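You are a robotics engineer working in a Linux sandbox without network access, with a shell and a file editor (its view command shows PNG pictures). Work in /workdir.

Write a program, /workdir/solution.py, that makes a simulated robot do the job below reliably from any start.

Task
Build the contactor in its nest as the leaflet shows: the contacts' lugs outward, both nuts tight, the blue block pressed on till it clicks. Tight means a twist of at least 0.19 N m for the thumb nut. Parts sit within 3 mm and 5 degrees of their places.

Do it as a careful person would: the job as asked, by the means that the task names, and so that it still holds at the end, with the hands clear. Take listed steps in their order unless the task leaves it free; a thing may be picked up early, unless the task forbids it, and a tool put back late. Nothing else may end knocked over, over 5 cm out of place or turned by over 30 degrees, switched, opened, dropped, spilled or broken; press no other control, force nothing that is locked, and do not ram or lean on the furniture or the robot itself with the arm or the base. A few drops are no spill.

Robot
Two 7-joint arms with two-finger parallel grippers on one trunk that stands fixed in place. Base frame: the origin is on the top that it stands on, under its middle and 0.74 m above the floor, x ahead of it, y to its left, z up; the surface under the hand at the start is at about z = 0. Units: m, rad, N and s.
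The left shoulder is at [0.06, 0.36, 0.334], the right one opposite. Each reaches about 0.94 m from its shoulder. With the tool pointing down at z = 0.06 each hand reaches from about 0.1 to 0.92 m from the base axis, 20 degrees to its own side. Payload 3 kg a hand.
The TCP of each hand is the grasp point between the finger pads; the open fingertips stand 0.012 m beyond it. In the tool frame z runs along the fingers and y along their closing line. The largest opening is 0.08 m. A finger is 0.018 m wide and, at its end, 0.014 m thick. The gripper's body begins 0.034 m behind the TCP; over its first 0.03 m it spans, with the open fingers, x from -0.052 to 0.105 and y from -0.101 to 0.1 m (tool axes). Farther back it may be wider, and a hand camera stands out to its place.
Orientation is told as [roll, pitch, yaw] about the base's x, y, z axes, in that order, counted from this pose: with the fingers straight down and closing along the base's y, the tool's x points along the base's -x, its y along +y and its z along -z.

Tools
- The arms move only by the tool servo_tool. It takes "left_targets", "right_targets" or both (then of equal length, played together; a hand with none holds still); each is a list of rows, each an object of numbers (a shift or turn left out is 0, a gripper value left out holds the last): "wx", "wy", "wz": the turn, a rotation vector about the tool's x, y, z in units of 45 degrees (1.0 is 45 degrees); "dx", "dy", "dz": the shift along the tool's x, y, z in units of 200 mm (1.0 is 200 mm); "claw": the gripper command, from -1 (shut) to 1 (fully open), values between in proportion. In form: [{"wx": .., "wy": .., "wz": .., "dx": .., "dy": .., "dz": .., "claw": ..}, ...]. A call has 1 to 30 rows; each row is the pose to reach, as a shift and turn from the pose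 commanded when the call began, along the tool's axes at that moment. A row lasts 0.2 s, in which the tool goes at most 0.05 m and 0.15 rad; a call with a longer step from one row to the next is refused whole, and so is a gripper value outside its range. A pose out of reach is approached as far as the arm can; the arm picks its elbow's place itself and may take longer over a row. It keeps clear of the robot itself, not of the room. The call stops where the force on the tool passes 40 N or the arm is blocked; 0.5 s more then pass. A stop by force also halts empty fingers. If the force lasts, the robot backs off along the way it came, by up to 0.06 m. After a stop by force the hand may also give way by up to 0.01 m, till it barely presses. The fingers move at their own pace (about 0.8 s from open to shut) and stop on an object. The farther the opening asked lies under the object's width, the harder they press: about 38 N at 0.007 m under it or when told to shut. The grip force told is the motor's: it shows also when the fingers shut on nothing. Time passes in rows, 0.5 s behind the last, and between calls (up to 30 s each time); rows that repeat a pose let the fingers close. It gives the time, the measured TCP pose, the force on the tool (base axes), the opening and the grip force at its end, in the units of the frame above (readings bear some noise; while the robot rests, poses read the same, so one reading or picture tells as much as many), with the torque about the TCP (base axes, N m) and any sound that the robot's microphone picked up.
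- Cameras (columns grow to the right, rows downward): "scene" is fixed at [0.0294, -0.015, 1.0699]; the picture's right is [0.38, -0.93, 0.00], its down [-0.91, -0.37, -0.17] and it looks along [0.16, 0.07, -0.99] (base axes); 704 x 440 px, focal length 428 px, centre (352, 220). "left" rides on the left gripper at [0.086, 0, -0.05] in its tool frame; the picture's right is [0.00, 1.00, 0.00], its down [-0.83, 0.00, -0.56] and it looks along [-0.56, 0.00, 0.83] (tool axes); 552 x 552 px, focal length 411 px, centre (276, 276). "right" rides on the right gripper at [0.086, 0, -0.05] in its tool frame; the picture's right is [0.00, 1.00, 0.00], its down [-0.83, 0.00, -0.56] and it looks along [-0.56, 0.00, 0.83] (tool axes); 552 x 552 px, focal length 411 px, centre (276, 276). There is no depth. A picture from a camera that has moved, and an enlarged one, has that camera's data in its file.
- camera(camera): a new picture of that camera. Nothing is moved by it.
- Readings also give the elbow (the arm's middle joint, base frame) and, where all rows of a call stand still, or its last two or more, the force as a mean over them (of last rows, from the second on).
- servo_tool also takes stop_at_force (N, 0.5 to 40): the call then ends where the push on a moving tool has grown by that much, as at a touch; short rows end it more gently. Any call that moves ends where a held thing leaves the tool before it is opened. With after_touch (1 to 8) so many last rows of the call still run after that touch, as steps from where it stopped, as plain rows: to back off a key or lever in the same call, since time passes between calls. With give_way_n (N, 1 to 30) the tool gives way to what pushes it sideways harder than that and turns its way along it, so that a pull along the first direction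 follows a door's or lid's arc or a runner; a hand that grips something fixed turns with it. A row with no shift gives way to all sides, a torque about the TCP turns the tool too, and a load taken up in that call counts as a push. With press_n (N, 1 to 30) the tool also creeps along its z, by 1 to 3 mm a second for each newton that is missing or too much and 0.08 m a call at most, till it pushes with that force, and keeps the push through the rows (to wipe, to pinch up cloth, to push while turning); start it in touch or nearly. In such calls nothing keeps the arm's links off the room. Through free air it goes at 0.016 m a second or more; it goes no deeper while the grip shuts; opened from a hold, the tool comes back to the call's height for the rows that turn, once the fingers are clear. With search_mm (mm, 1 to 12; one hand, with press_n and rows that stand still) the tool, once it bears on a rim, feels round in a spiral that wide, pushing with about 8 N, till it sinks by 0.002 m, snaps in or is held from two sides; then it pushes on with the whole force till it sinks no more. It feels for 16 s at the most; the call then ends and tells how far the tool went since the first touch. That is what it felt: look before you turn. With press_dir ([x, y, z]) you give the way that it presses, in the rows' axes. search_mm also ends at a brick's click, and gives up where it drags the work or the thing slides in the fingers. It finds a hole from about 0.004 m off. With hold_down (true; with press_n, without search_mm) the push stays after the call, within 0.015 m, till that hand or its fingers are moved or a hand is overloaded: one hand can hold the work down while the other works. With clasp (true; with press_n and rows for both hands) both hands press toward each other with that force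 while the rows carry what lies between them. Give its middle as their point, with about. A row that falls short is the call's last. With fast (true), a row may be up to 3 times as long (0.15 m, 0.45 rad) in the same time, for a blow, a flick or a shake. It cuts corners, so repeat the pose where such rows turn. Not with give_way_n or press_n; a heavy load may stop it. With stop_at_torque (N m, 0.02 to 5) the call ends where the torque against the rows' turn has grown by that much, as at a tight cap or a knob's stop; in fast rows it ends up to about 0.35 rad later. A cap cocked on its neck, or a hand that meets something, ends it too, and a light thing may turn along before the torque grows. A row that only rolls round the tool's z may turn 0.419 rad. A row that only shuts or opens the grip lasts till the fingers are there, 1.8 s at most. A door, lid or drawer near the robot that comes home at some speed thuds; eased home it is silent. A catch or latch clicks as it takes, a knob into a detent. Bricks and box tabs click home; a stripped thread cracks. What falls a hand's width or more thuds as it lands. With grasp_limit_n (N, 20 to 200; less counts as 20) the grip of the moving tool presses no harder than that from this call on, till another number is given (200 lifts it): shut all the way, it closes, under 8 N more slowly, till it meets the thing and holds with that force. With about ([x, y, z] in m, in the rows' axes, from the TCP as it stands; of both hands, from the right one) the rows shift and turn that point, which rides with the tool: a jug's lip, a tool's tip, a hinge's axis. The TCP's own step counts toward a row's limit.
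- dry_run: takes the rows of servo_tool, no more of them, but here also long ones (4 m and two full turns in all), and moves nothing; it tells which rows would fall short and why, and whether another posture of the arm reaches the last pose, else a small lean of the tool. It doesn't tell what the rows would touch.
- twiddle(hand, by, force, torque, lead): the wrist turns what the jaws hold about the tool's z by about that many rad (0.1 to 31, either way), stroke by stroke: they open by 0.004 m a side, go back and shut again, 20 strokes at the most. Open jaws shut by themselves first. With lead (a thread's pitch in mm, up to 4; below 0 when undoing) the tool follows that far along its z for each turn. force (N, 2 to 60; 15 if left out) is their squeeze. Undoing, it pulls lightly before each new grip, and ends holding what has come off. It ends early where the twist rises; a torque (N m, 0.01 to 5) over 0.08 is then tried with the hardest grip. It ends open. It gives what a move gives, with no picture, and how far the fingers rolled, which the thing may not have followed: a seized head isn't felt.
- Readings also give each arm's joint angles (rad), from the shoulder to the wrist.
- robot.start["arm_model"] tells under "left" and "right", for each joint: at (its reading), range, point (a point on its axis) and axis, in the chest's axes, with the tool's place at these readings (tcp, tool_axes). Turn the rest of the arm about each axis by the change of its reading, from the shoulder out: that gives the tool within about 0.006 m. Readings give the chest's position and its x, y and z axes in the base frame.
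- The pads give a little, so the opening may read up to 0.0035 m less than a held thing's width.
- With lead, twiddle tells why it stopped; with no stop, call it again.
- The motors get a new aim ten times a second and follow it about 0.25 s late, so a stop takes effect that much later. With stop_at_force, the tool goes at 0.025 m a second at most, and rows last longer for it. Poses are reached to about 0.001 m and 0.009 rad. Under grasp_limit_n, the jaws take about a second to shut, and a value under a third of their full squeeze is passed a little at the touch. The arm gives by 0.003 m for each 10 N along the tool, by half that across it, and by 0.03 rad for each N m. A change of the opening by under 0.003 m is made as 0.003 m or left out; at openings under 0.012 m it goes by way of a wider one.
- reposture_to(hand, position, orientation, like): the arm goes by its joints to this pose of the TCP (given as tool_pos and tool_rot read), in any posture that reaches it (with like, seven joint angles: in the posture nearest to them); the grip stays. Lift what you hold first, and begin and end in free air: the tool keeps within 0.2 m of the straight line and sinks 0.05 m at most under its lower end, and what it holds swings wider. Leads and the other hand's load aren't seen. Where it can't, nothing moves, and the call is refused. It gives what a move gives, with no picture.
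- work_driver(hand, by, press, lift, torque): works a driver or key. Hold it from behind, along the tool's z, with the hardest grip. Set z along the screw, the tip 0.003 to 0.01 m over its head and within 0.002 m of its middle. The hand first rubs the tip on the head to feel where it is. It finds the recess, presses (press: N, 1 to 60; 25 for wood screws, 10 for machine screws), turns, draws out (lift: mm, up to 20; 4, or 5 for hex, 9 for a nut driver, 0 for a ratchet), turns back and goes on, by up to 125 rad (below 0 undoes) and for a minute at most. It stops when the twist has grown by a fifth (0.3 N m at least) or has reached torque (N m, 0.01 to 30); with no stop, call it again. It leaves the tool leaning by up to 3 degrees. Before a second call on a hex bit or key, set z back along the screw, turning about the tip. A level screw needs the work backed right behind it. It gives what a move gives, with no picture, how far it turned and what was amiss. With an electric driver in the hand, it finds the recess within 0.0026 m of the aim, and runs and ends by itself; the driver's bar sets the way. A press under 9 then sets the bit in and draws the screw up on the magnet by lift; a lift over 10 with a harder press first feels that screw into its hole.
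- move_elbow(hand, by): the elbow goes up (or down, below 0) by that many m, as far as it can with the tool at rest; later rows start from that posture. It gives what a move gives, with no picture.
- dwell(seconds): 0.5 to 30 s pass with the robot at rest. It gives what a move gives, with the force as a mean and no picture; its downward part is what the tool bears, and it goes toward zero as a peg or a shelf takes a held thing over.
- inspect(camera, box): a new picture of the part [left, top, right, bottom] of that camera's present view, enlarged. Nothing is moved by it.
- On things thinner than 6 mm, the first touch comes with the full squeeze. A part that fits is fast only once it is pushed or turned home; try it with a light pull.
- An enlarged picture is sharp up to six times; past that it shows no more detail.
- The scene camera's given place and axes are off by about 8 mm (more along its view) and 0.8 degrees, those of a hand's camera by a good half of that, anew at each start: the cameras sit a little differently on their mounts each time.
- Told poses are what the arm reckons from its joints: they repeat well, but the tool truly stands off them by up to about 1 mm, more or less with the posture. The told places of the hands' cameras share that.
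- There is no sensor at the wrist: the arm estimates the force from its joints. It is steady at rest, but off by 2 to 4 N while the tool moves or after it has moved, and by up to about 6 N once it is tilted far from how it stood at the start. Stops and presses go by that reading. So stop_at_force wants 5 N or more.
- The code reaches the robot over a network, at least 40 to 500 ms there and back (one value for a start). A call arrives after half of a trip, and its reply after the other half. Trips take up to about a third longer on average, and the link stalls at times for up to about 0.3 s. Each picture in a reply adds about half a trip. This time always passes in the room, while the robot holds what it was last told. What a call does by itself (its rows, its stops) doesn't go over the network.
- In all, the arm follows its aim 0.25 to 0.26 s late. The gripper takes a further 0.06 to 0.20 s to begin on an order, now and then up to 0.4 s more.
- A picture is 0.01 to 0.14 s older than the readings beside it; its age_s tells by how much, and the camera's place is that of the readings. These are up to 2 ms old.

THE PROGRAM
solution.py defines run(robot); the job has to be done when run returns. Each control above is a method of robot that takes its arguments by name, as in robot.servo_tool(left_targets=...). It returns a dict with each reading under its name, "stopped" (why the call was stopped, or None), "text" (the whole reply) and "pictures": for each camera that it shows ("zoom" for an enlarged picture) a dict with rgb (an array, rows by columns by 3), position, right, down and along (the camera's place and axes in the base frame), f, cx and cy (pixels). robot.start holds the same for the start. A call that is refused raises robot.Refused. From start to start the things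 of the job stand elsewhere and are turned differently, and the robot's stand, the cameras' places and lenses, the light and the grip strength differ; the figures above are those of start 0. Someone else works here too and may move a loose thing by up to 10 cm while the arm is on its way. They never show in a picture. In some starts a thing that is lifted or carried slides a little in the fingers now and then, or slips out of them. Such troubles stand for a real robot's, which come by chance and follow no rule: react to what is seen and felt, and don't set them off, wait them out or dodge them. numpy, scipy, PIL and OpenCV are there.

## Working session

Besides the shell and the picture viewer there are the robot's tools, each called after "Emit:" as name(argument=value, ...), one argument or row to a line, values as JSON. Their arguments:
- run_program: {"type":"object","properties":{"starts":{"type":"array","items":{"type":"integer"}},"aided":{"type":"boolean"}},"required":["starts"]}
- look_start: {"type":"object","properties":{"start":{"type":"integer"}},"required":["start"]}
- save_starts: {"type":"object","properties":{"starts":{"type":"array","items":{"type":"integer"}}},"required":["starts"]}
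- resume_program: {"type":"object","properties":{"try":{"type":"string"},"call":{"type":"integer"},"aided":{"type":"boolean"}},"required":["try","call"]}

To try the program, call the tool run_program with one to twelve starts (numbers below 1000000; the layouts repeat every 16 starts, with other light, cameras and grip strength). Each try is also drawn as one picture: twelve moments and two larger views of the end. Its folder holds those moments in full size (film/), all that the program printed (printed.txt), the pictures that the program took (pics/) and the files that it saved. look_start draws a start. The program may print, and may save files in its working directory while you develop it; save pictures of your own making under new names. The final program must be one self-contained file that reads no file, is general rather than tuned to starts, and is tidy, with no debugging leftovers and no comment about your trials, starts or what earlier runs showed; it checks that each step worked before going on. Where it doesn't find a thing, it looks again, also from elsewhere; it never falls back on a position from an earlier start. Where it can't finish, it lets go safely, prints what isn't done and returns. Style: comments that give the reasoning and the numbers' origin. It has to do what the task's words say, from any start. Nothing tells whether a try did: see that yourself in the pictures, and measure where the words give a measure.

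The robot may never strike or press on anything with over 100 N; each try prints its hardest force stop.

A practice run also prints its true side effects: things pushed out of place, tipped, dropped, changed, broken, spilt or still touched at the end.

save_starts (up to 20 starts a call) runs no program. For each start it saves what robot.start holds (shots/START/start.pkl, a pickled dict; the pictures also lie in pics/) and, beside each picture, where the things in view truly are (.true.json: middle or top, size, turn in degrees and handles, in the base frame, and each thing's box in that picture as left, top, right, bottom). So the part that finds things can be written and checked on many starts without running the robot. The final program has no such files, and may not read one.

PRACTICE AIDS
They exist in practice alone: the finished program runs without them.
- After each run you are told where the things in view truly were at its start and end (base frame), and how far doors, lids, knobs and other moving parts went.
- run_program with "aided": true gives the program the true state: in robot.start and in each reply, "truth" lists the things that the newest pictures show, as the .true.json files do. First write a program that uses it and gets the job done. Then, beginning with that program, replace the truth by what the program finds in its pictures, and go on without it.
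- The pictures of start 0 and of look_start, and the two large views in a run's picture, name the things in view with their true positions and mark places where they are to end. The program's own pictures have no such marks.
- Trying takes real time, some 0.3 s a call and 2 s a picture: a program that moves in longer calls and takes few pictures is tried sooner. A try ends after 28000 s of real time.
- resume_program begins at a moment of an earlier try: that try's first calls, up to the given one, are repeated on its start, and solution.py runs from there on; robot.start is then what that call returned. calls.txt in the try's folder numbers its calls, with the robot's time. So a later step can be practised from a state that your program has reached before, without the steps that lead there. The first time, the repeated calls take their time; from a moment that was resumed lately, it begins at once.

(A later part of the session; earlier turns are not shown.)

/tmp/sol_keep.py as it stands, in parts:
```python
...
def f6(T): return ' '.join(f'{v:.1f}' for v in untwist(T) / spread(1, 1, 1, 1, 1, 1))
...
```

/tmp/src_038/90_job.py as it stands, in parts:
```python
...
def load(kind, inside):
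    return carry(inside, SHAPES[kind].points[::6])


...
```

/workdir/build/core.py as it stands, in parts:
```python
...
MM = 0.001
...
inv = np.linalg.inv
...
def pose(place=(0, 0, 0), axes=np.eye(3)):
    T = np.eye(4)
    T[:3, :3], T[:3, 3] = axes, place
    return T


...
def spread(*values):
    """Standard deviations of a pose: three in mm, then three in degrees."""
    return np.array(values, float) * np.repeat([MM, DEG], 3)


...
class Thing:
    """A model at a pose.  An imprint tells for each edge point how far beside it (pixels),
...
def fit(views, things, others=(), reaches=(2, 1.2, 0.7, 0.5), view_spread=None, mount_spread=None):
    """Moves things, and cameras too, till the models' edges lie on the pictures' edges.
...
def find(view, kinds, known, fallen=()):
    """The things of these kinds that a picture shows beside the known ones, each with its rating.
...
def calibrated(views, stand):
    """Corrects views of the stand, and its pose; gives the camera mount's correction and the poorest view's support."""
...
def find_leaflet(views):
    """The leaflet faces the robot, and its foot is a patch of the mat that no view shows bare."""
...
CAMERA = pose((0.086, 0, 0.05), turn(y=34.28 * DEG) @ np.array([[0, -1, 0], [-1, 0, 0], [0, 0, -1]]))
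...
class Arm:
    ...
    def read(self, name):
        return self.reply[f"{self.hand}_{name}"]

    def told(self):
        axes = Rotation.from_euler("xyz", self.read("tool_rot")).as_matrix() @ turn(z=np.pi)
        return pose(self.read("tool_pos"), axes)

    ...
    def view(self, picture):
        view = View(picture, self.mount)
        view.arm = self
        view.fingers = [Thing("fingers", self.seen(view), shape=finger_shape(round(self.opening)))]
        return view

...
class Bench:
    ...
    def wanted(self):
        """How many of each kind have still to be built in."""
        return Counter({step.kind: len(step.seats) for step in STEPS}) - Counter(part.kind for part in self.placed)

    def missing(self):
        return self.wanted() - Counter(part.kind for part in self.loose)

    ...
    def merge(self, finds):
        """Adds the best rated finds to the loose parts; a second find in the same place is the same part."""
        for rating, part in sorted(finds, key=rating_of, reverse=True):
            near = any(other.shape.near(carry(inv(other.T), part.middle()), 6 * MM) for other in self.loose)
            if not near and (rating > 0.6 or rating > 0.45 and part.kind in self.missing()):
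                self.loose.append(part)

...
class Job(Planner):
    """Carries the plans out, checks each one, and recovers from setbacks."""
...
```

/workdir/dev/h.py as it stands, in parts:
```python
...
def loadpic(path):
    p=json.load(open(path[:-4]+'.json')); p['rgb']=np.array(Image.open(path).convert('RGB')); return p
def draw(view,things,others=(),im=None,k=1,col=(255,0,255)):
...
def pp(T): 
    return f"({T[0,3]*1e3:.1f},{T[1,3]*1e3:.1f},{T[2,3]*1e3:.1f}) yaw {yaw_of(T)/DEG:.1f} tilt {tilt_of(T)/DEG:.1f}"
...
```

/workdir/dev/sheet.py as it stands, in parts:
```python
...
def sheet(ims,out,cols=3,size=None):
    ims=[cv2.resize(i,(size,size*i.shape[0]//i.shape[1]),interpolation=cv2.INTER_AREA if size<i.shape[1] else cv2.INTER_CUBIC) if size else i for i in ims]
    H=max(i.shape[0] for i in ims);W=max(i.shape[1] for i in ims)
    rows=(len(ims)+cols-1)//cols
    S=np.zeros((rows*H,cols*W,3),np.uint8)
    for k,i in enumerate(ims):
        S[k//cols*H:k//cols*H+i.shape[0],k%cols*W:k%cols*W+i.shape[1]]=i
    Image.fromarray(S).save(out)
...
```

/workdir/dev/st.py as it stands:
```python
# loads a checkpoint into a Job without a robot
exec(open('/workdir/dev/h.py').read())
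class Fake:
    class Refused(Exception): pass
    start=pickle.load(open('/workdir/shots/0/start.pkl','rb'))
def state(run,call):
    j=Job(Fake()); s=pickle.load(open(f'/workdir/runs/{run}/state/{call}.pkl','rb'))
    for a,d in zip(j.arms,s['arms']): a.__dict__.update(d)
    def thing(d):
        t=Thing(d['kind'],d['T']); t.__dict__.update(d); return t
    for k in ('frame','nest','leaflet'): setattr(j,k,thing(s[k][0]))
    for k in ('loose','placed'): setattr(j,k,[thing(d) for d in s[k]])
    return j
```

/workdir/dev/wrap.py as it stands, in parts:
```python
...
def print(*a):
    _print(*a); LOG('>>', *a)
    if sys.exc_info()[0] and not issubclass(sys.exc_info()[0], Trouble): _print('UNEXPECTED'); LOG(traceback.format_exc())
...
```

View /workdir/view/a.png

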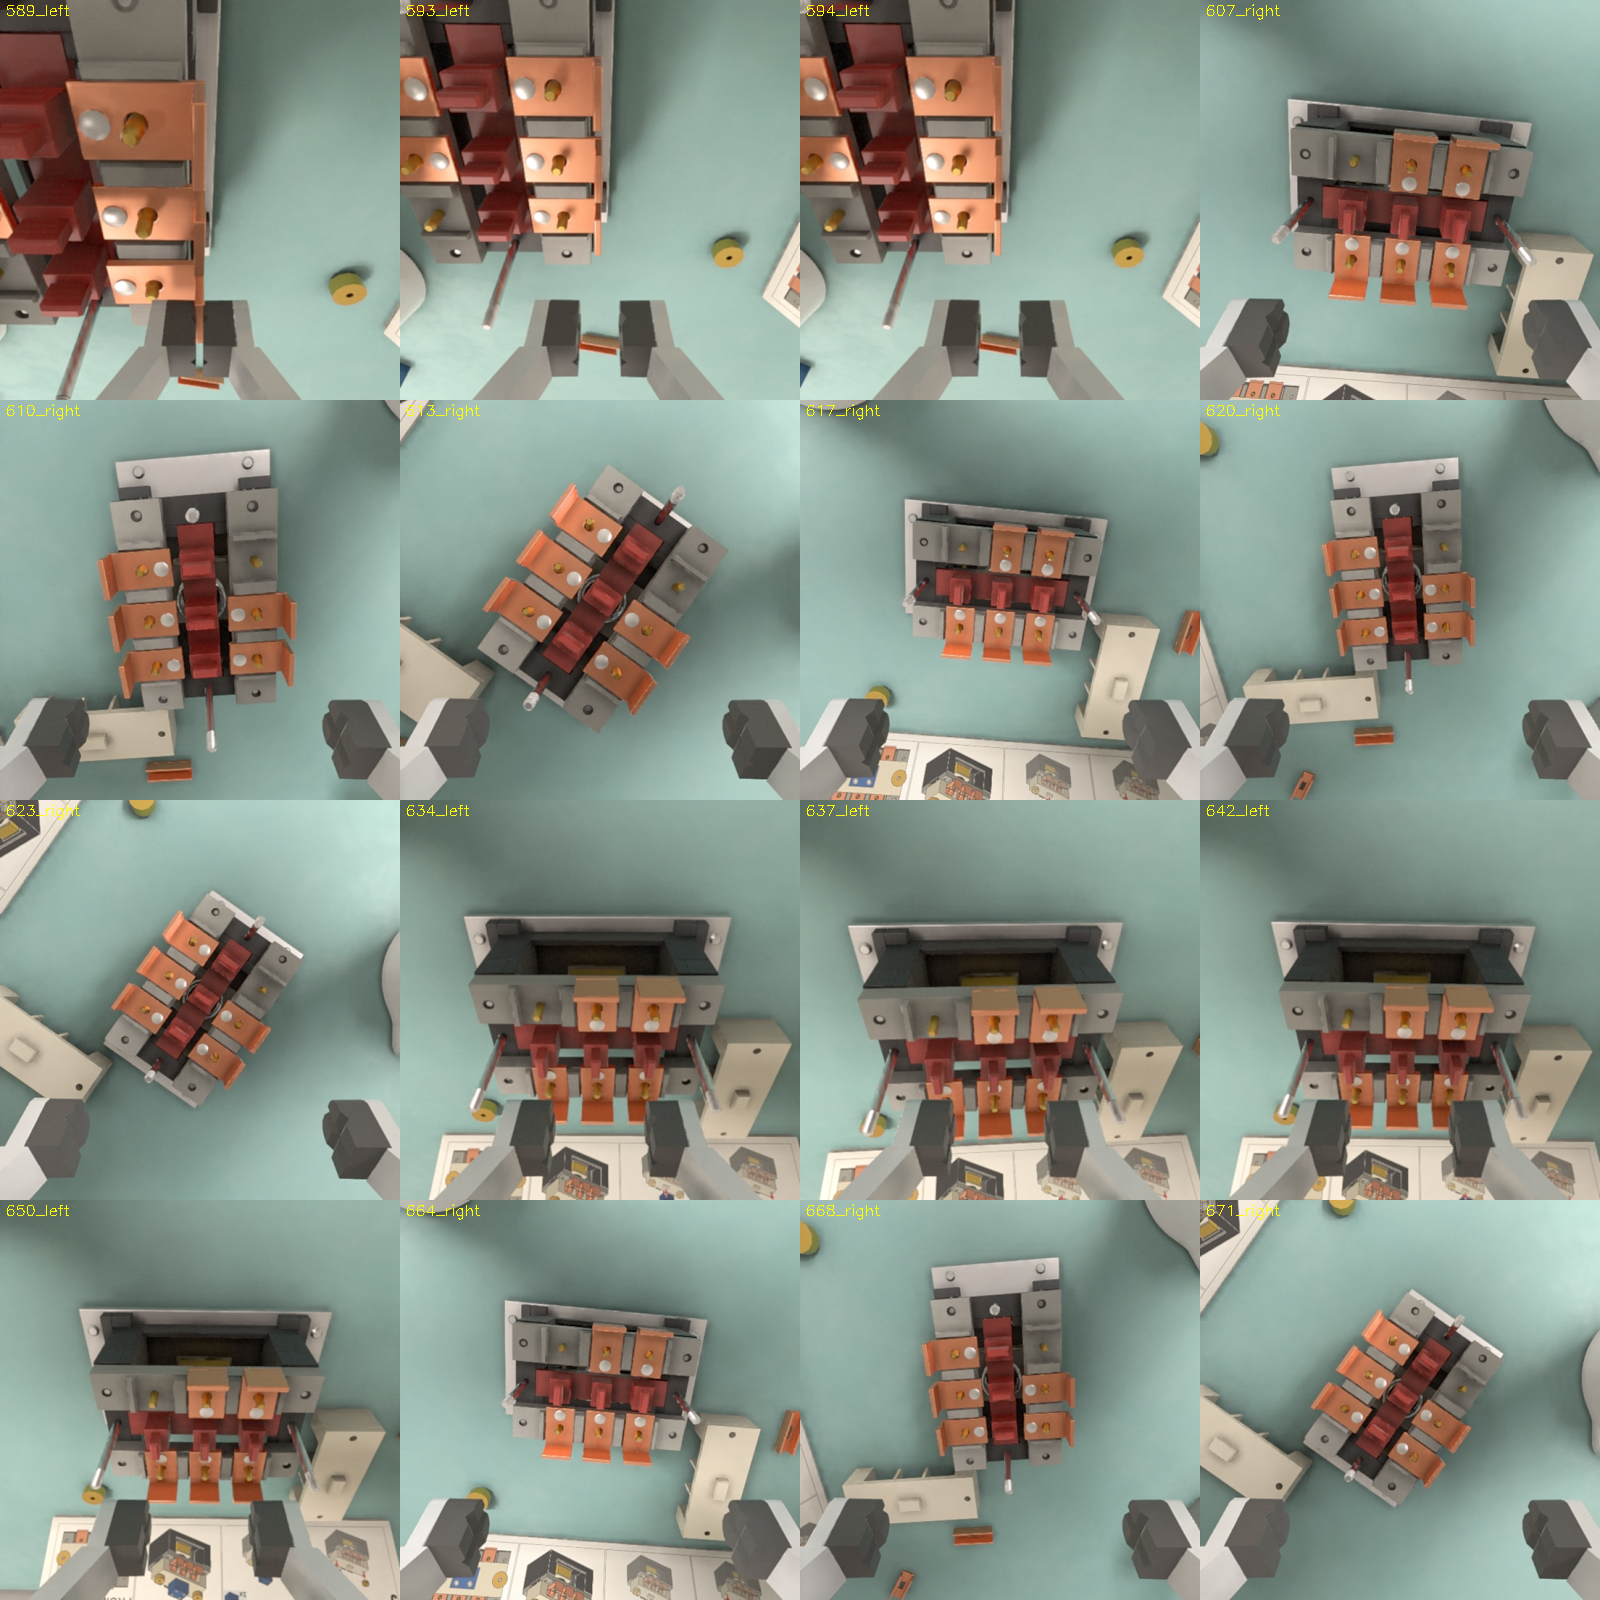

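```bash
cd /workdir && sed -n 555,615p runs/046_start101/calls.txt | awk '{printf "%s:%s:%s ",$1,$2,substr($4,1,3)}'; echo; python - <<'E'
exec(open('/workdir/dev/h.py').read())
run='/workdir/runs/046_start101'
fs=sorted(glob.glob(f'{run}/pics/*.png'),key=lambda f:int(os.path.basename(f).split('_')[0]))
out=[]
for f in fs:
    b=os.path.basename(f); n=int(b.split('_')[0])
    if not 0<n<200: continue
    p=json.load(open(f[:-4]+'.json'))
    axes = np.array([p["right"], p["down"], p["along"]]).T
    T=pose(p['position'],axes)@inv(CAMERA)
    s=f"({T[0,3]*1e3:.0f},{T[1,3]*1e3:.0f},{T[2,3]*1e3:.0f})"
    if out and out[-1].endswith(s): continue
    out.append(f"{b[:-4]}:"+s)
print(' '.join(out))
E
grep -n "def calibrated" -A32 src/40_finding.py; grep -n "^STEPS" -B4 -A22 src/70_plan.py; grep -c HUNT runs/0[34]*/dev.log | grep -v ":0" | tr '\n' ' '
```

```text
555:747.5:ins 556:748.1:dry 557:751.0:ser 558:751.1:cam 559:751.4:dry 560:755.4:ser 561:755.5:cam 562:755.8:dry 563:758.6:ser 564:758.8:cam 565:777.2:dry 566:782.3:ser 567:782.4:cam 568:782.6:dry 569:786.7:ser 570:786.8:cam 571:787.1:dry 572:789.9:ser 573:790.0:cam 574:810.3:dry 575:815.6:ser 576:816.7:rep 577:816.8:dry 578:817.2:dry 579:817.3:dry 580:824.0:ser 581:825.6:ser 582:827.3:ser 583:827.4:cam 584:828.0:dry 585:829.0:ser 586:829.1:cam 587:831.2:dry 588:831.6:dry 589:831.7:dry 590:833.8:ser 591:833.9:cam 592:834.4:dry 593:835.5:ser 594:838.1:ser 595:839.3:ser 596:840.6:ser 597:840.7:dry 598:842.9:ser 599:843.1:cam 600:843.5:dry 601:850.1:ser 602:851.8:ser 603:853.4:ser 604:854.3:rep 605:854.5:dry 606:860.1:ser 607:860.2:ins 608:860.4:ins 609:860.6:ins 610:860.8:ins 611:861.4:dry 612:864.3:ser 613:864.4:cam 614:864.6:dry 615:868.7:ser 
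010_zoom:(323,452,460) 016_zoom:(324,151,460) 028_zoom:(325,-149,462) 035_zoom:(324,-450,462) 044_right:(172,-135,263) 047_right:(273,-163,206) 051_right:(298,-322,314) 054_right:(311,-186,207) 066_left:(224,-145,204) 070_left:(329,-136,263) 073_left:(296,-239,206) 081_left:(404,-250,65) 086_left:(402,-251,17) 090_left:(399,81,42) 096_left:(399,80,57) 102_left:(158,-144,64) 108_left:(157,-141,26) 113_left:(197,39,50) 120_left:(199,37,66) 131_right:(239,-367,66) 136_right:(239,-365,20) 143_right:(281,1,46) 149_right:(281,0,61) 154_right:(347,-145,66) 159_right:(348,-144,17) 163_right:(371,-6,42) 169_right:(369,-7,58) 175_right:(281,228,66) 179_right:(279,227,33) 183_right:(361,280,59) 189_right:(360,281,74) 199_left:(361,290,66)
279:def calibrated(views, stand):
280-    """Corrects views of the stand, and its pose; gives the camera mount's correction and the poorest view's support."""
281-    corners = np.array(list(itertools.product(*zip(stand.shape.low, stand.shape.high))))
282-    sightings = []
283-    for view in views:
284-        sureness, T = sighted(view, stand)
285-        if sureness > 0.4:
286-            sightings.append((view, view.project(carry(T, corners))))
287-    if len(sightings) < 2:
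288-        return np.eye(4), 0.0
289-    # The mounts are told to be off by some 5 mm (more along the view) and half a degree; each pose, by under 1 mm.
290-    mount_spread, stand_spread = spread(5, 5, 8, 0.5, 0.5, 0.5), spread(10, 10, 0, 0, 0, 3)
291-
292-    def misses(values):
293-        mount, T = twist(values[:6] * mount_spread), stand.T @ twist(values[6:] * stand_spread)
294-        gaps = [view.project(carry(view.T @ inv(view.T @ mount) @ T, corners)) - pixels for view, pixels in sightings]
295-        return np.r_[values, np.ravel(gaps) / 2]        # a sighting is good to about two pixels
296-
297-    values = least_squares(misses, np.zeros(12), loss="soft_l1").x
298-    mount, stand.T = twist(values[:6] * mount_spread), stand.T @ twist(values[6:] * stand_spread)
299-    for view in views:
300-        view.T = view.T @ mount
301-    mount = mount @ fit(views, {stand: stand_spread}, (), (2, 1.5, 1.2, 1, 0.7, 0.5),
302-                        spread(0.4, 0.4, 0.4, 0.04, 0.04, 0.04), mount_spread)
303-    return mount, min(support(view, stand) for view in views)
304-
305-
306-def find_leaflet(views):
307-    """The leaflet faces the robot, and its foot is a patch of the mat that no view shows bare."""
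308-    cell, origin = 3 * MM, np.array([0.3, -0.8])
309-    x, y = np.meshgrid(origin[0] + cell * np.arange(220), origin[1] + cell * np.arange(534))
310-    seen = np.array([cv2.remap(evidence(view, []), np.float32(view.project(np.dstack([x, y, 0 * x]))), None,
311-                               cv2.INTER_NEAREST) for view in views])
2-
3-# Each step of the leaflet: the part; what it is set on; how high over its seat it first meets a pin or
4-# wall, and how high it is clear of all near it (mm); and its seats in the frame (x, y, z in mm, and degrees).
5-Step = namedtuple("Step", "kind base entry clear seats")
6:STEPS = [
7-    Step("coil", "frame", 34, 48, [(0, 0, 12, 0)]),
8-    Step("spring", "frame", 6, 22, [(0, 0, 39.9, 0)]),
9-    Step("carrier", "frame", 5, 68, [(0, 0, 54.5, 0)]),
10-    Step("rail", "frame", 8, 34, [(0, y, 66, 0) for y in (-30, 30)]),
11-    Step("contact", "rail", 12, 28, [(x, y, 75.9, yaw) for y, yaw in ((-30, 0), (30, 180)) for x in (-30, 0, 30)]),
12-    Step("bridge", "carrier", 11.5, 26, [(x, 0, 82.9, 0) for x in (-30, 0, 30)]),
13-    Step("chute", "frame", 44, 58, [(0, 0, 75.9, 0)]),
14-    Step("nut", "frame", 12, 26, [(x, 0, 107.8, 0) for x in (-58, 58)]),
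15-    Step("block", "chute", 7, 24, [(0, 0, 107.8, 0)]),
16-]
17-STEP_OF = {step.kind: step for step in STEPS}
18-FASTENED = ("nut", "block")     # these take a twist or a push; the others sit by their weight
19-SNUG = ("chute", "nut")         # these have less play on the long studs than the hand's finest step
20-
21-# Where a part is pinched: x and y on the part, the closing line's direction (degrees), the width
22-# there, and the heights of the fingertips and of the top of the pinched faces.  The first list
23-# leaves room for the fingers at the seat, the best first; the second is only good for fetching.
24-PINCHES = {
25-    "coil": ([(0, 0, 90, 42, 21, 28), (6, 0, 90, 42, 22, 28)], []),
26-    # Round parts are tried every 20 degrees; for a tight spot, also in between.
27-    "spring": ([(0, 0, 90, 31.6, 4, 14)], [(0, 0, 100, 31.6, 4, 14)]),
28-    "carrier": ([(0, 0, 90, 17.8, 16, 28)],
runs/033_start0/dev.log:1 runs/033_start10/dev.log:2 runs/033_start11/dev.log:1 runs/033_start3/dev.log:6 runs/033_start6/dev.log:6 runs/033_start9/dev.log:14 runs/034_start44/dev.log:10 runs/034_start53/dev.log:1 runs/041_start55/dev.log:6 runs/041_start66/dev.log:1 runs/041_start69/dev.log:1 runs/044_start72/dev.log:1 
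```

```bash
cd /workdir && cat > dev/t_replay.py <<'E'
exec(open('/workdir/dev/st.py').read())
run='/workdir/runs/046_start101'
fs={int(os.path.basename(f).split('_')[0]):f for f in glob.glob(f'{run}/pics/*.png') if not os.path.basename(f).startswith('000')}
j=Job(Fake()); L,R=j.arms
def close(arm,n):
    t=[[loadpic(fs[n+2*y+x]) for x in (0,1)] for y in (0,1)]
    return arm.view({**t[0][0],'rgb':np.vstack([np.hstack([a['rgb'] for a in r]) for r in t])})
def look(n,opening=80):
    arm=L if 'left' in fs[n] else R
    arm.reply={**arm.reply,arm.hand+'_opening':opening*MM}
    return arm.view(loadpic(fs[n]))
if __name__=='__main__':
    print(sorted(fs)[:26])
    views=[close(L,10),close(L,16),close(R,28),close(R,35)]
    stands=[s for v in views for s in find(v,['stand'],[])]; T=max(stands,key=rating_of)[1].T
    j.frame,j.nest=Thing('frame',T),Thing('nest',T)
    for arm,ns in ((R,(44,47,51,54)),(L,(66,70,73))):
        vs=[look(n) for n in ns]; stand=Thing('stand',j.frame.T); m,s=calibrated(vs,stand); print(s,f6(m))
        arm.mount=arm.mount@m; j.frame.T=j.nest.T=stand.T
        fit(vs,{j.frame:spread(0.7,0.7,0,0,0,0.7),j.nest:spread(0.7,0.7,0,0,0,0.7)})
    for v in views: v.T=v.told@v.arm.mount
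    j.leaflet=find_leaflet(views); fit(views,{j.leaflet:spread(4,4,0,0,0,1.5)},reaches=(8,6,4,3))
    fd=[f for v in views for f in find(v,j.wanted(),j.fixed)]
    j.merge(fd)
    for r,t in sorted(fd,key=lambda f:f[1].kind): 
        if t in j.loose or t.kind in('contact','block'): print('%.2f'%r,t.kind,pp(t.T),t in j.loose)
    print(j.missing())
    pickle.dump(dict(m=[a.mount for a in j.arms],fixed=[j.frame.T,j.nest.T,j.leaflet.T],loose=[(t.kind,t.T) for t in j.loose]),open('/tmp/rep101.pkl','wb'))
    im=draw(views[3],j.loose); sheet([im],'/workdir/view/a.png',1)
E
python dev/t_replay.py
```

```text
[10, 11, 12, 13, 16, 17, 19, 20, 28, 29, 30, 32, 35, 36, 37, 38, 44, 47, 51, 54, 66, 70, 73, 81, 86, 90]Traceback (most recent call last):
  File "/workdir/dev/t_replay.py", line 14, in <module>
    views=[close(L,10),close(L,16),close(R,28),close(R,35)]
                       ~~~~~^^^^^^
  File "/workdir/dev/t_replay.py", line 6, in close
    t=[[loadpic(fs[n+2*y+x]) for x in (0,1)] for y in (0,1)]
                ~~^^^^^^^^^
KeyError: 18
```

View /workdir/view/a.png

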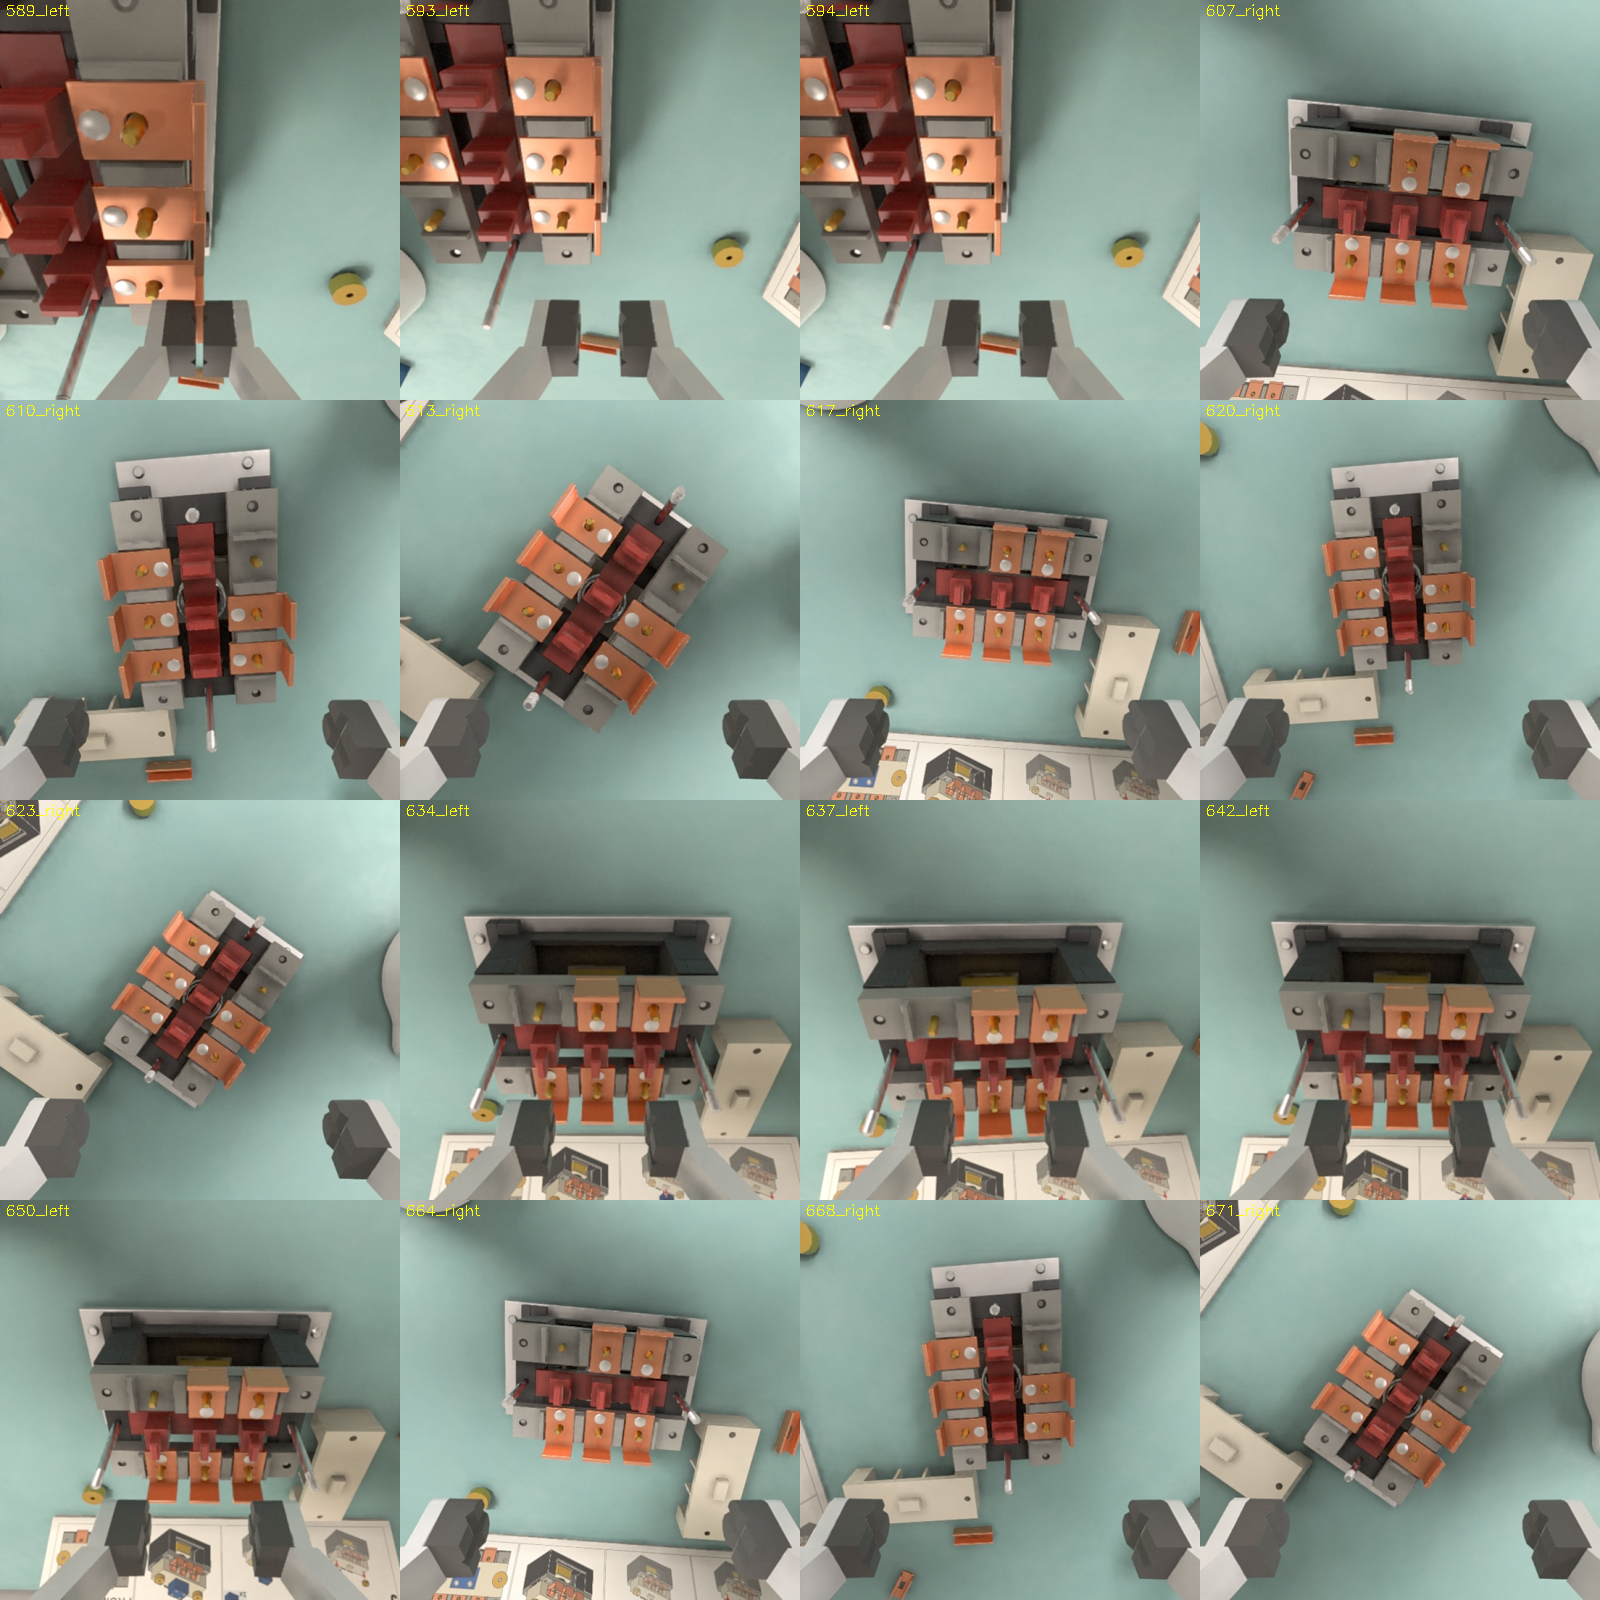

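```bash
cd /workdir && sed -i 's/    t=\[\[loadpic(fs\[n+2\*y+x\]) for x in (0,1)\] for y in (0,1)\]/    ks=[k for k in sorted(fs) if k>=n]; t=[[loadpic(fs[ks[2*y+x]]) for x in (0,1)] for y in (0,1)]/' dev/t_replay.py && python dev/t_replay.py
```

```text
[10, 11, 12, 13, 16, 17, 19, 20, 28, 29, 30, 32, 35, 36, 37, 38, 44, 47, 51, 54, 66, 70, 73, 81, 86, 90]
0.668521523475647 -2.0 -1.6 0.8 -0.3 -0.1 -0.4
0.7019497156143188 0.6 -2.2 -3.2 -0.3 -0.4 -0.3
0.88 block (35.1,-532.2,-0.0) yaw 128.0 tilt 0.0 True
0.81 bridge (302.3,-473.5,-0.0) yaw 72.7 tilt 0.0 True
0.88 bridge (403.9,-252.2,0.0) yaw 159.5 tilt 0.0 True
0.83 bridge (228.5,-349.9,0.0) yaw 30.2 tilt 0.0 True
0.74 carrier (110.6,67.0,0.0) yaw 129.7 tilt 0.0 True
0.69 chute (353.6,-72.0,0.1) yaw 0.4 tilt 0.0 True
0.74 coil (279.7,227.7,0.0) yaw 76.6 tilt 0.0 True
0.66 contact (161.9,-159.9,-0.0) yaw -177.9 tilt 0.0 False
0.81 contact (355.2,-134.3,-0.0) yaw -39.7 tilt 0.0 False
0.83 contact (161.1,-160.5,0.0) yaw -177.2 tilt 0.0 False
0.79 contact (354.4,-134.3,-0.0) yaw -39.8 tilt 0.0 False
0.85 contact (398.8,-467.5,0.0) yaw -97.8 tilt 0.0 False
0.87 contact (161.0,-160.9,-0.0) yaw -177.4 tilt 0.0 True
0.74 contact (243.7,-660.3,-0.0) yaw 42.4 tilt 0.0 True
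0.82 contact (353.9,-135.0,0.0) yaw -38.1 tilt 0.0 True
0.86 contact (374.6,-591.2,0.0) yaw -95.9 tilt 0.0 True
0.91 contact (398.4,-467.3,0.0) yaw -98.1 tilt 0.0 True
0.83 contact (421.8,-532.2,-0.0) yaw -160.6 tilt 0.0 True
0.86 nut (409.9,-322.5,-0.0) yaw 0.0 tilt 0.0 True
0.81 nut (231.4,-510.0,0.0) yaw -0.0 tilt 0.0 True
0.86 rail (174.1,-34.6,0.0) yaw 152.9 tilt 0.0 True
0.80 rail (290.3,109.9,0.0) yaw 81.7 tilt 0.0 True
0.83 spring (106.0,-237.7,-0.0) yaw 0.0 tilt 0.0 True
Counter()
```

```bash
cd /workdir; ls; wc -l src/*.py; cat src/80_bench.py
```

```text
__pycache__
build
dev
pics
runs
shots
solution.py
src
start0
view
   118 src/10_geometry.py
   229 src/20_models.py
    50 src/25_shapes.py
   248 src/30_vision.py
   321 src/40_finding.py
   233 src/50_arm.py
   101 src/60_room.py
   236 src/70_plan.py
   292 src/80_bench.py
   598 src/90_job.py
  2426 total
# --------------------------------------------------- knowing what is where

DOWN = -34.28 * DEG         # the lean at which a hand's camera looks straight down
# Where the camera goes to survey the mat: x, y and height.  The first four cover it;
# the rest see past the arms' feet, the post and the frame, and out to the arms' reach.
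STATIONS = [(0.28, 0.45, 0.55), (0.28, 0.15, 0.55), (0.28, -0.15, 0.55), (0.28, -0.45, 0.55),
            (0.16, -0.1, 0.42), (0.45, -0.15, 0.5), (0.45, -0.6, 0.5), (0.16, -0.65, 0.5),
            (0.16, 0.1, 0.42), (0.45, 0.15, 0.5), (0.45, 0.6, 0.5), (0.16, 0.65, 0.5)]
CLOSER = [(x, y, 0.33) for y in span(4, 0.15) for x in (0.2, 0.42)]      # for what those have not shown


def viewpoint(point, yaw, distance, lean=0.0):
    """The hand's pose from which its camera looks at a point."""
    axes = turn(z=yaw) @ turn(y=lean)
    return pose(point - axes @ (CAMERA[:3, 3] + distance * CAMERA[:3, 2]), axes)


def round_about(point, yaw, distance):
    """Viewpoints of a point, beginning with those that are nearest to this heading and distance."""
    return (viewpoint(point, yaw + roll, distance + more, lean)
            for roll in (0, 0.7, -0.7, 1.5, -1.5) for more in (0, 0.07) for lean in (-15 * DEG, DOWN))


class Bench:
    """What stands where, and the ways of the arms among it."""

    def __init__(self, robot):
        self.robot = robot
        self.arms = [Arm(robot, hand) for hand in ("left", "right")]
        self.frame = self.nest = self.leaflet = None
        self.plinth = Thing("plinth", np.eye(4))
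        self.loose, self.placed = [], []
        self.fallen = set()     # the kinds of which a part may lie another way up

    @property
    def assembly(self):
        return [self.frame, self.nest, *self.placed] if self.frame else []

    @property
    def fixed(self):
        return [*self.assembly, self.plinth] + ([self.leaflet] if self.leaflet else [])

    def relief(self):
        return Relief(self.fixed + self.loose)

    def besides(self, part):
        return self.fixed + [other for other in self.loose if other is not part]

    def crowded(self, part):
        """Whether another thing stands within 4 mm of a part."""
        return Relief(self.besides(part)).under(carry(part.T, part.shape.points), 4).max() > 0

    def at_frame(self, point):
        return norm(point[:2] - self.frame.T[:2, 3]) < 0.1

    def wanted(self):
        """How many of each kind have still to be built in."""
        return Counter({step.kind: len(step.seats) for step in STEPS}) - Counter(part.kind for part in self.placed)

    def missing(self):
        return self.wanted() - Counter(part.kind for part in self.loose)

    def go(self, arm, goal, opening=None, load=None, relief=None):
        """Takes the hand to goal by a clear way, if there is one that the arm can follow; says whether it got there."""
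        way = (relief or self.relief()).route(arm, arm.aim, goal, load)
        if way is None or not arm.can(thinned(way), opening):
            return False
        try:
            arm.move(way, opening)
        except OutOfReach:
            return False
        arm.aim = arm.told()        # the robot rounds each aim, and that would add up
        return True

    def travel(self, arm, goal, **options):
        """Goes there once the other arm is out of the way."""
        self.clear_for(arm)
        return self.go(arm, goal, **options)

    def look_from(self, arm, poses):
        """A view from the first of these poses that the hand has reach and ample room for, or None."""
        relief = self.relief()
        for T in poses:
            roomy = arm.strain([T])[0] < 1 and relief.tightness(arm, T, WIDE) == 0
            if roomy and self.travel(arm, T, opening=WIDE, relief=relief):
                return arm.look()
        return None

    def park(self, arm):
        if not arm.parked:
            self.go(arm, arm.home)
            arm.unwind()

    def clear_for(self, arm):
        for other in self.arms:
            if other is not arm:
                self.park(other)

    def survey(self, stations):
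        for x, y, height in stations:
            arm = self.arms[int(y < 0)]
            if self.travel(arm, viewpoint((x, y, 0), np.pi, height, DOWN), opening=WIDE):
                yield arm.look_closely()

    def take_stock(self):
        """Finds the frame and the leaflet, gauges the cameras on the frame, and then finds the parts."""
        for arm in self.arms:
            arm.unwind()
        views, stands = [], []
        for view in self.survey(STATIONS):
            views.append(view)
            stands += find(view, ["stand"], [])
            if len(views) >= 4:
                self.leaflet = find_leaflet(views) or self.leaflet
                if self.leaflet and any(rating > 0.45 for rating, _ in stands):
                    break
        else:
            raise Trouble("the frame or the leaflet is not to be seen")
        T = max(stands, key=rating_of)[1].T
        self.frame, self.nest = Thing("frame", T), Thing("nest", T)
        for arm in reversed(self.arms):
            self.gauge(arm)
        for view in views:
            view.T = view.told @ view.arm.mount
        self.leaflet = find_leaflet(views) or self.leaflet
        fit(views, {self.leaflet: spread(4, 4, 0, 0, 0, 1.5)}, reaches=(8, 6, 4, 3))
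        self.merge(found for view in views for found in find(view, self.wanted(), self.fixed))
        self.search(self.wanted(), STATIONS[4:])

    def gauge(self, arm):
        """Measures how the camera truly sits on the hand, from views of the frame from all round."""
        middle = carry(self.frame.T, (0, 0, 0.04))
        outward = np.r_[unit(middle[:2] - arm.shoulder[:2]), 0]
        inward = np.arctan2(-outward[1], -outward[0])

        def look(roll, distance):
            yaw = inward + arm.side * roll * DEG
            return self.look_from(arm, (viewpoint(middle + shift * outward, yaw, distance + more)
                                        for shift in (0, 0.05, 0.1) for more in (0, 0.06)))

        for rolls in ((80, 10, -70, -150), (-120, -40, 40, 100)):
            views = list(filter(None, map(look, rolls, (0.33, 0.26, 0.33, 0.26))))
            stand = Thing("stand", self.frame.T)
            mount, sureness = calibrated(views, stand)
            if sureness > 0.45:
                break
        else:
            raise Trouble(f"the {arm.hand} camera could not be gauged on the frame")
        arm.mount = arm.mount @ mount
        self.frame.T = self.nest.T = stand.T
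        fit(views, {self.frame: spread(0.7, 0.7, 0, 0, 0, 0.7), self.nest: spread(0.7, 0.7, 0, 0, 0, 0.7)})

    def merge(self, finds):
        """Adds the best rated finds to the loose parts; a second find in the same place is the same part."""
        for rating, part in sorted(finds, key=rating_of, reverse=True):
            near = any(other.shape.near(carry(inv(other.T), part.middle()), 6 * MM) for other in self.loose)
            if not near and (rating > 0.6 or rating > 0.45 and part.kind in self.missing()):
                self.loose.append(part)

    def note(self, view, held=()):
        """Brings the loose parts up to date with a picture: forgets those that are gone, adds those that have come.

        Gives those that it shows to be still there.
        """
        around, sure, doubted = [*self.fixed, *held], [], []
        signs = evidence(view, around)
        for part in list(self.loose):
            if part.propped() or not view.inside(view.project(part.corners())).all():
                continue
            trial = Thing(part.kind, part.T)
            sureness = settle(view, trial, [*self.besides(part), *held], 5)
            filled, _, colour = likeness(view, trial, signs)
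            if filled > 0.75 and colour > 0.5 and sureness > 0.4:
                sure.append(part)
                if MM * view.scale(part.T[:3, 3]) > 1.2:        # a coarser picture would not better its pose
                    part.T = trial.T
            elif np.mean(signs[silhouette(view, [part]) > 0] == 0) < 0.15:      # not merely hidden
                self.loose.remove(part)
                if likeness(view, part, signs)[0] > 0.2:
                    doubted.append(part)
        self.merge(find(view, self.wanted(), around + self.loose, self.fallen))
        # Where something still stands and nothing better was found, the old part is kept.
        self.merge((0.5, part) for part in doubted)
        return sure

    def reconsider(self, view, part):
        """Judges anew, from close by, which way up a part lies."""
        for rating, thing in find(view, [part.kind], self.besides(part), self.fallen):
            change = inv(part.T) @ thing.T
            turned = min(norm(untwist(change @ twin)[3:]) for twin in symmetries(part.kind)) > 15 * DEG
            if rating > 0.6 and turned and part.shape.near(carry(change, part.shape.middle), 6 * MM):
                part.T = thing.T

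    def search(self, kinds, stations):
        """Looks over the mat till no part of these kinds is missing; says whether that came about."""
        looks = self.survey(stations)
        while set(kinds) & set(self.missing()):
            view = next(looks, None)
            if view is None:
                return False
            self.note(view)
        return True

    def nooks(self, near):
        """Where a falling part may have been caught, nearest first: at the loose parts, round the frame and on it."""
        points = [np.r_[point[:2], 0.015] for point in (near, *(part.middle() for part in self.loose))]
        points += list(carry(self.frame.T, [(0, 0, 0.05), (0, 0, 0.097), *((0.08 * s, 0, 0.015) for s in BOTH),
                                            *((0, 0.06 * s, 0.015) for s in BOTH)]))
        chosen = []
        for point in sorted(points, key=lambda point: norm(point - near)):
            if all(norm(point - other) > 0.045 for other in chosen):
                chosen.append(point)
        return chosen

    def close_views(self, point):
        """Views of a point from three sides; none if neither hand gets at least two."""
        for arm in sorted(self.arms, key=lambda arm: -arm.side * point[1]):
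            inward = np.arctan2(*(arm.shoulder - point)[1::-1])
            views = list(filter(None, (self.look_from(arm, round_about(point, inward + arm.side * roll * DEG, 0.2))
                                       for roll in (35, -45, -125))))
            if len(views) > 1:
                return views
        return []

    def hunt(self, kind, points):
        """Looks closely round these points for a part that may lie on or against others; says whether it found one."""
        for point in points:
            views = self.close_views(point)
            if self.at_frame(point):
                for view in views:
                    self.register(view)
            known = [thing for thing in self.fixed + self.loose if norm(thing.middle() - point) < 0.25]
            sureness, part = find_propped(views, kind, point, known)
            if sureness > 0.5:
                if not part.propped():
                    part.T = flat(*part.stance()[:2, 3], 0, yaw_of(part.stance())) @ rests(kind)[part.rest()].T
                self.loose.append(part)
                return True
        return False

    def find_again(self, kind, near):
        """Looks for a part that has got lost: where it was last, then all over the mat and in every nook."""
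        self.fallen.add(kind)
        before, nooks, overhead = list(self.loose), self.nooks(near), (max(near[0], 0.16), near[1], 0.35)
        for arm in self.arms:
            if not arm.parked:
                self.note(arm.look())
        for stations, points in (([overhead], nooks[:2]), (STATIONS, nooks[2:]), (CLOSER, [])):
            if self.search([kind], stations) or self.hunt(kind, points):
                break
        for part in [part for part in self.loose if part.kind == kind and part not in before and not part.propped()]:
            if self.crowded(part):      # from above, a part that leans on its neighbour may seem to lie flat
                self.loose.remove(part)
                if not self.hunt(kind, [part.middle()]):
                    self.loose.append(part)

    def register(self, view, held=()):
        """Corrects a view by the assembly, so that it tells places on the frame truly; gives the assembly's support."""
        told, riders, landmarks = view.T, [*view.fingers, *held], self.assembly
        inside, everything = [inv(told) @ thing.T for thing in riders], [*landmarks, *held]
        # The arm stands off its told pose by a few millimetres, differently in each posture.
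        play = spread(1.5, 1.5, 1.5, 0.12, 0.12, 0.12)

        def place(T):
            view.T = T
            for thing, relative in zip(riders, inside):
                thing.T = T @ relative

        def aligned(T):
            place(T)
            fit([view], dict.fromkeys(landmarks), held, (2.5, 1.8, 1.2, 0.9), play)
            marks = np.concatenate([borne_out(view, thing, everything) for thing in landmarks])
            return marks.sum() / max(len(marks), 100), view.T

        sureness, T = aligned(view.arm.slack @ told)
        if sureness < 0.65:     # it may have latched on to the wrong edges: a wider search, on the plainest landmark
            place(told)
            plainest = max(landmarks, key=lambda thing: len(view.visible(thing, everything)))
            poses = plainest.T @ lattice(span(5, 1.3), span(5, 1.3), span(1, 2), 0, 0, 0)
            others = [thing for thing in everything if thing is not plainest]
            sighting = best_fit(view, plainest, poses, play, others, 0.7)[1]
            sureness, T = max((sureness, T), aligned(plainest.T @ inv(sighting) @ told), key=rating_of)
        if sureness > 0.45:
            place(T)
            settled = {part: spread(0.3, 0.3, 0.2, 0.2, 0.2, 0.3) for part in self.placed}
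            fit([view], {self.frame: None, self.nest: spread(0.3, 0.3, 0, 0, 0, 0.2), **settled}, held,
                (1.2, 0.9, 0.7, 0.5), play)
            view.arm.slack = view.T @ inv(told)
        place(view.arm.slack @ told)
        return sureness
```

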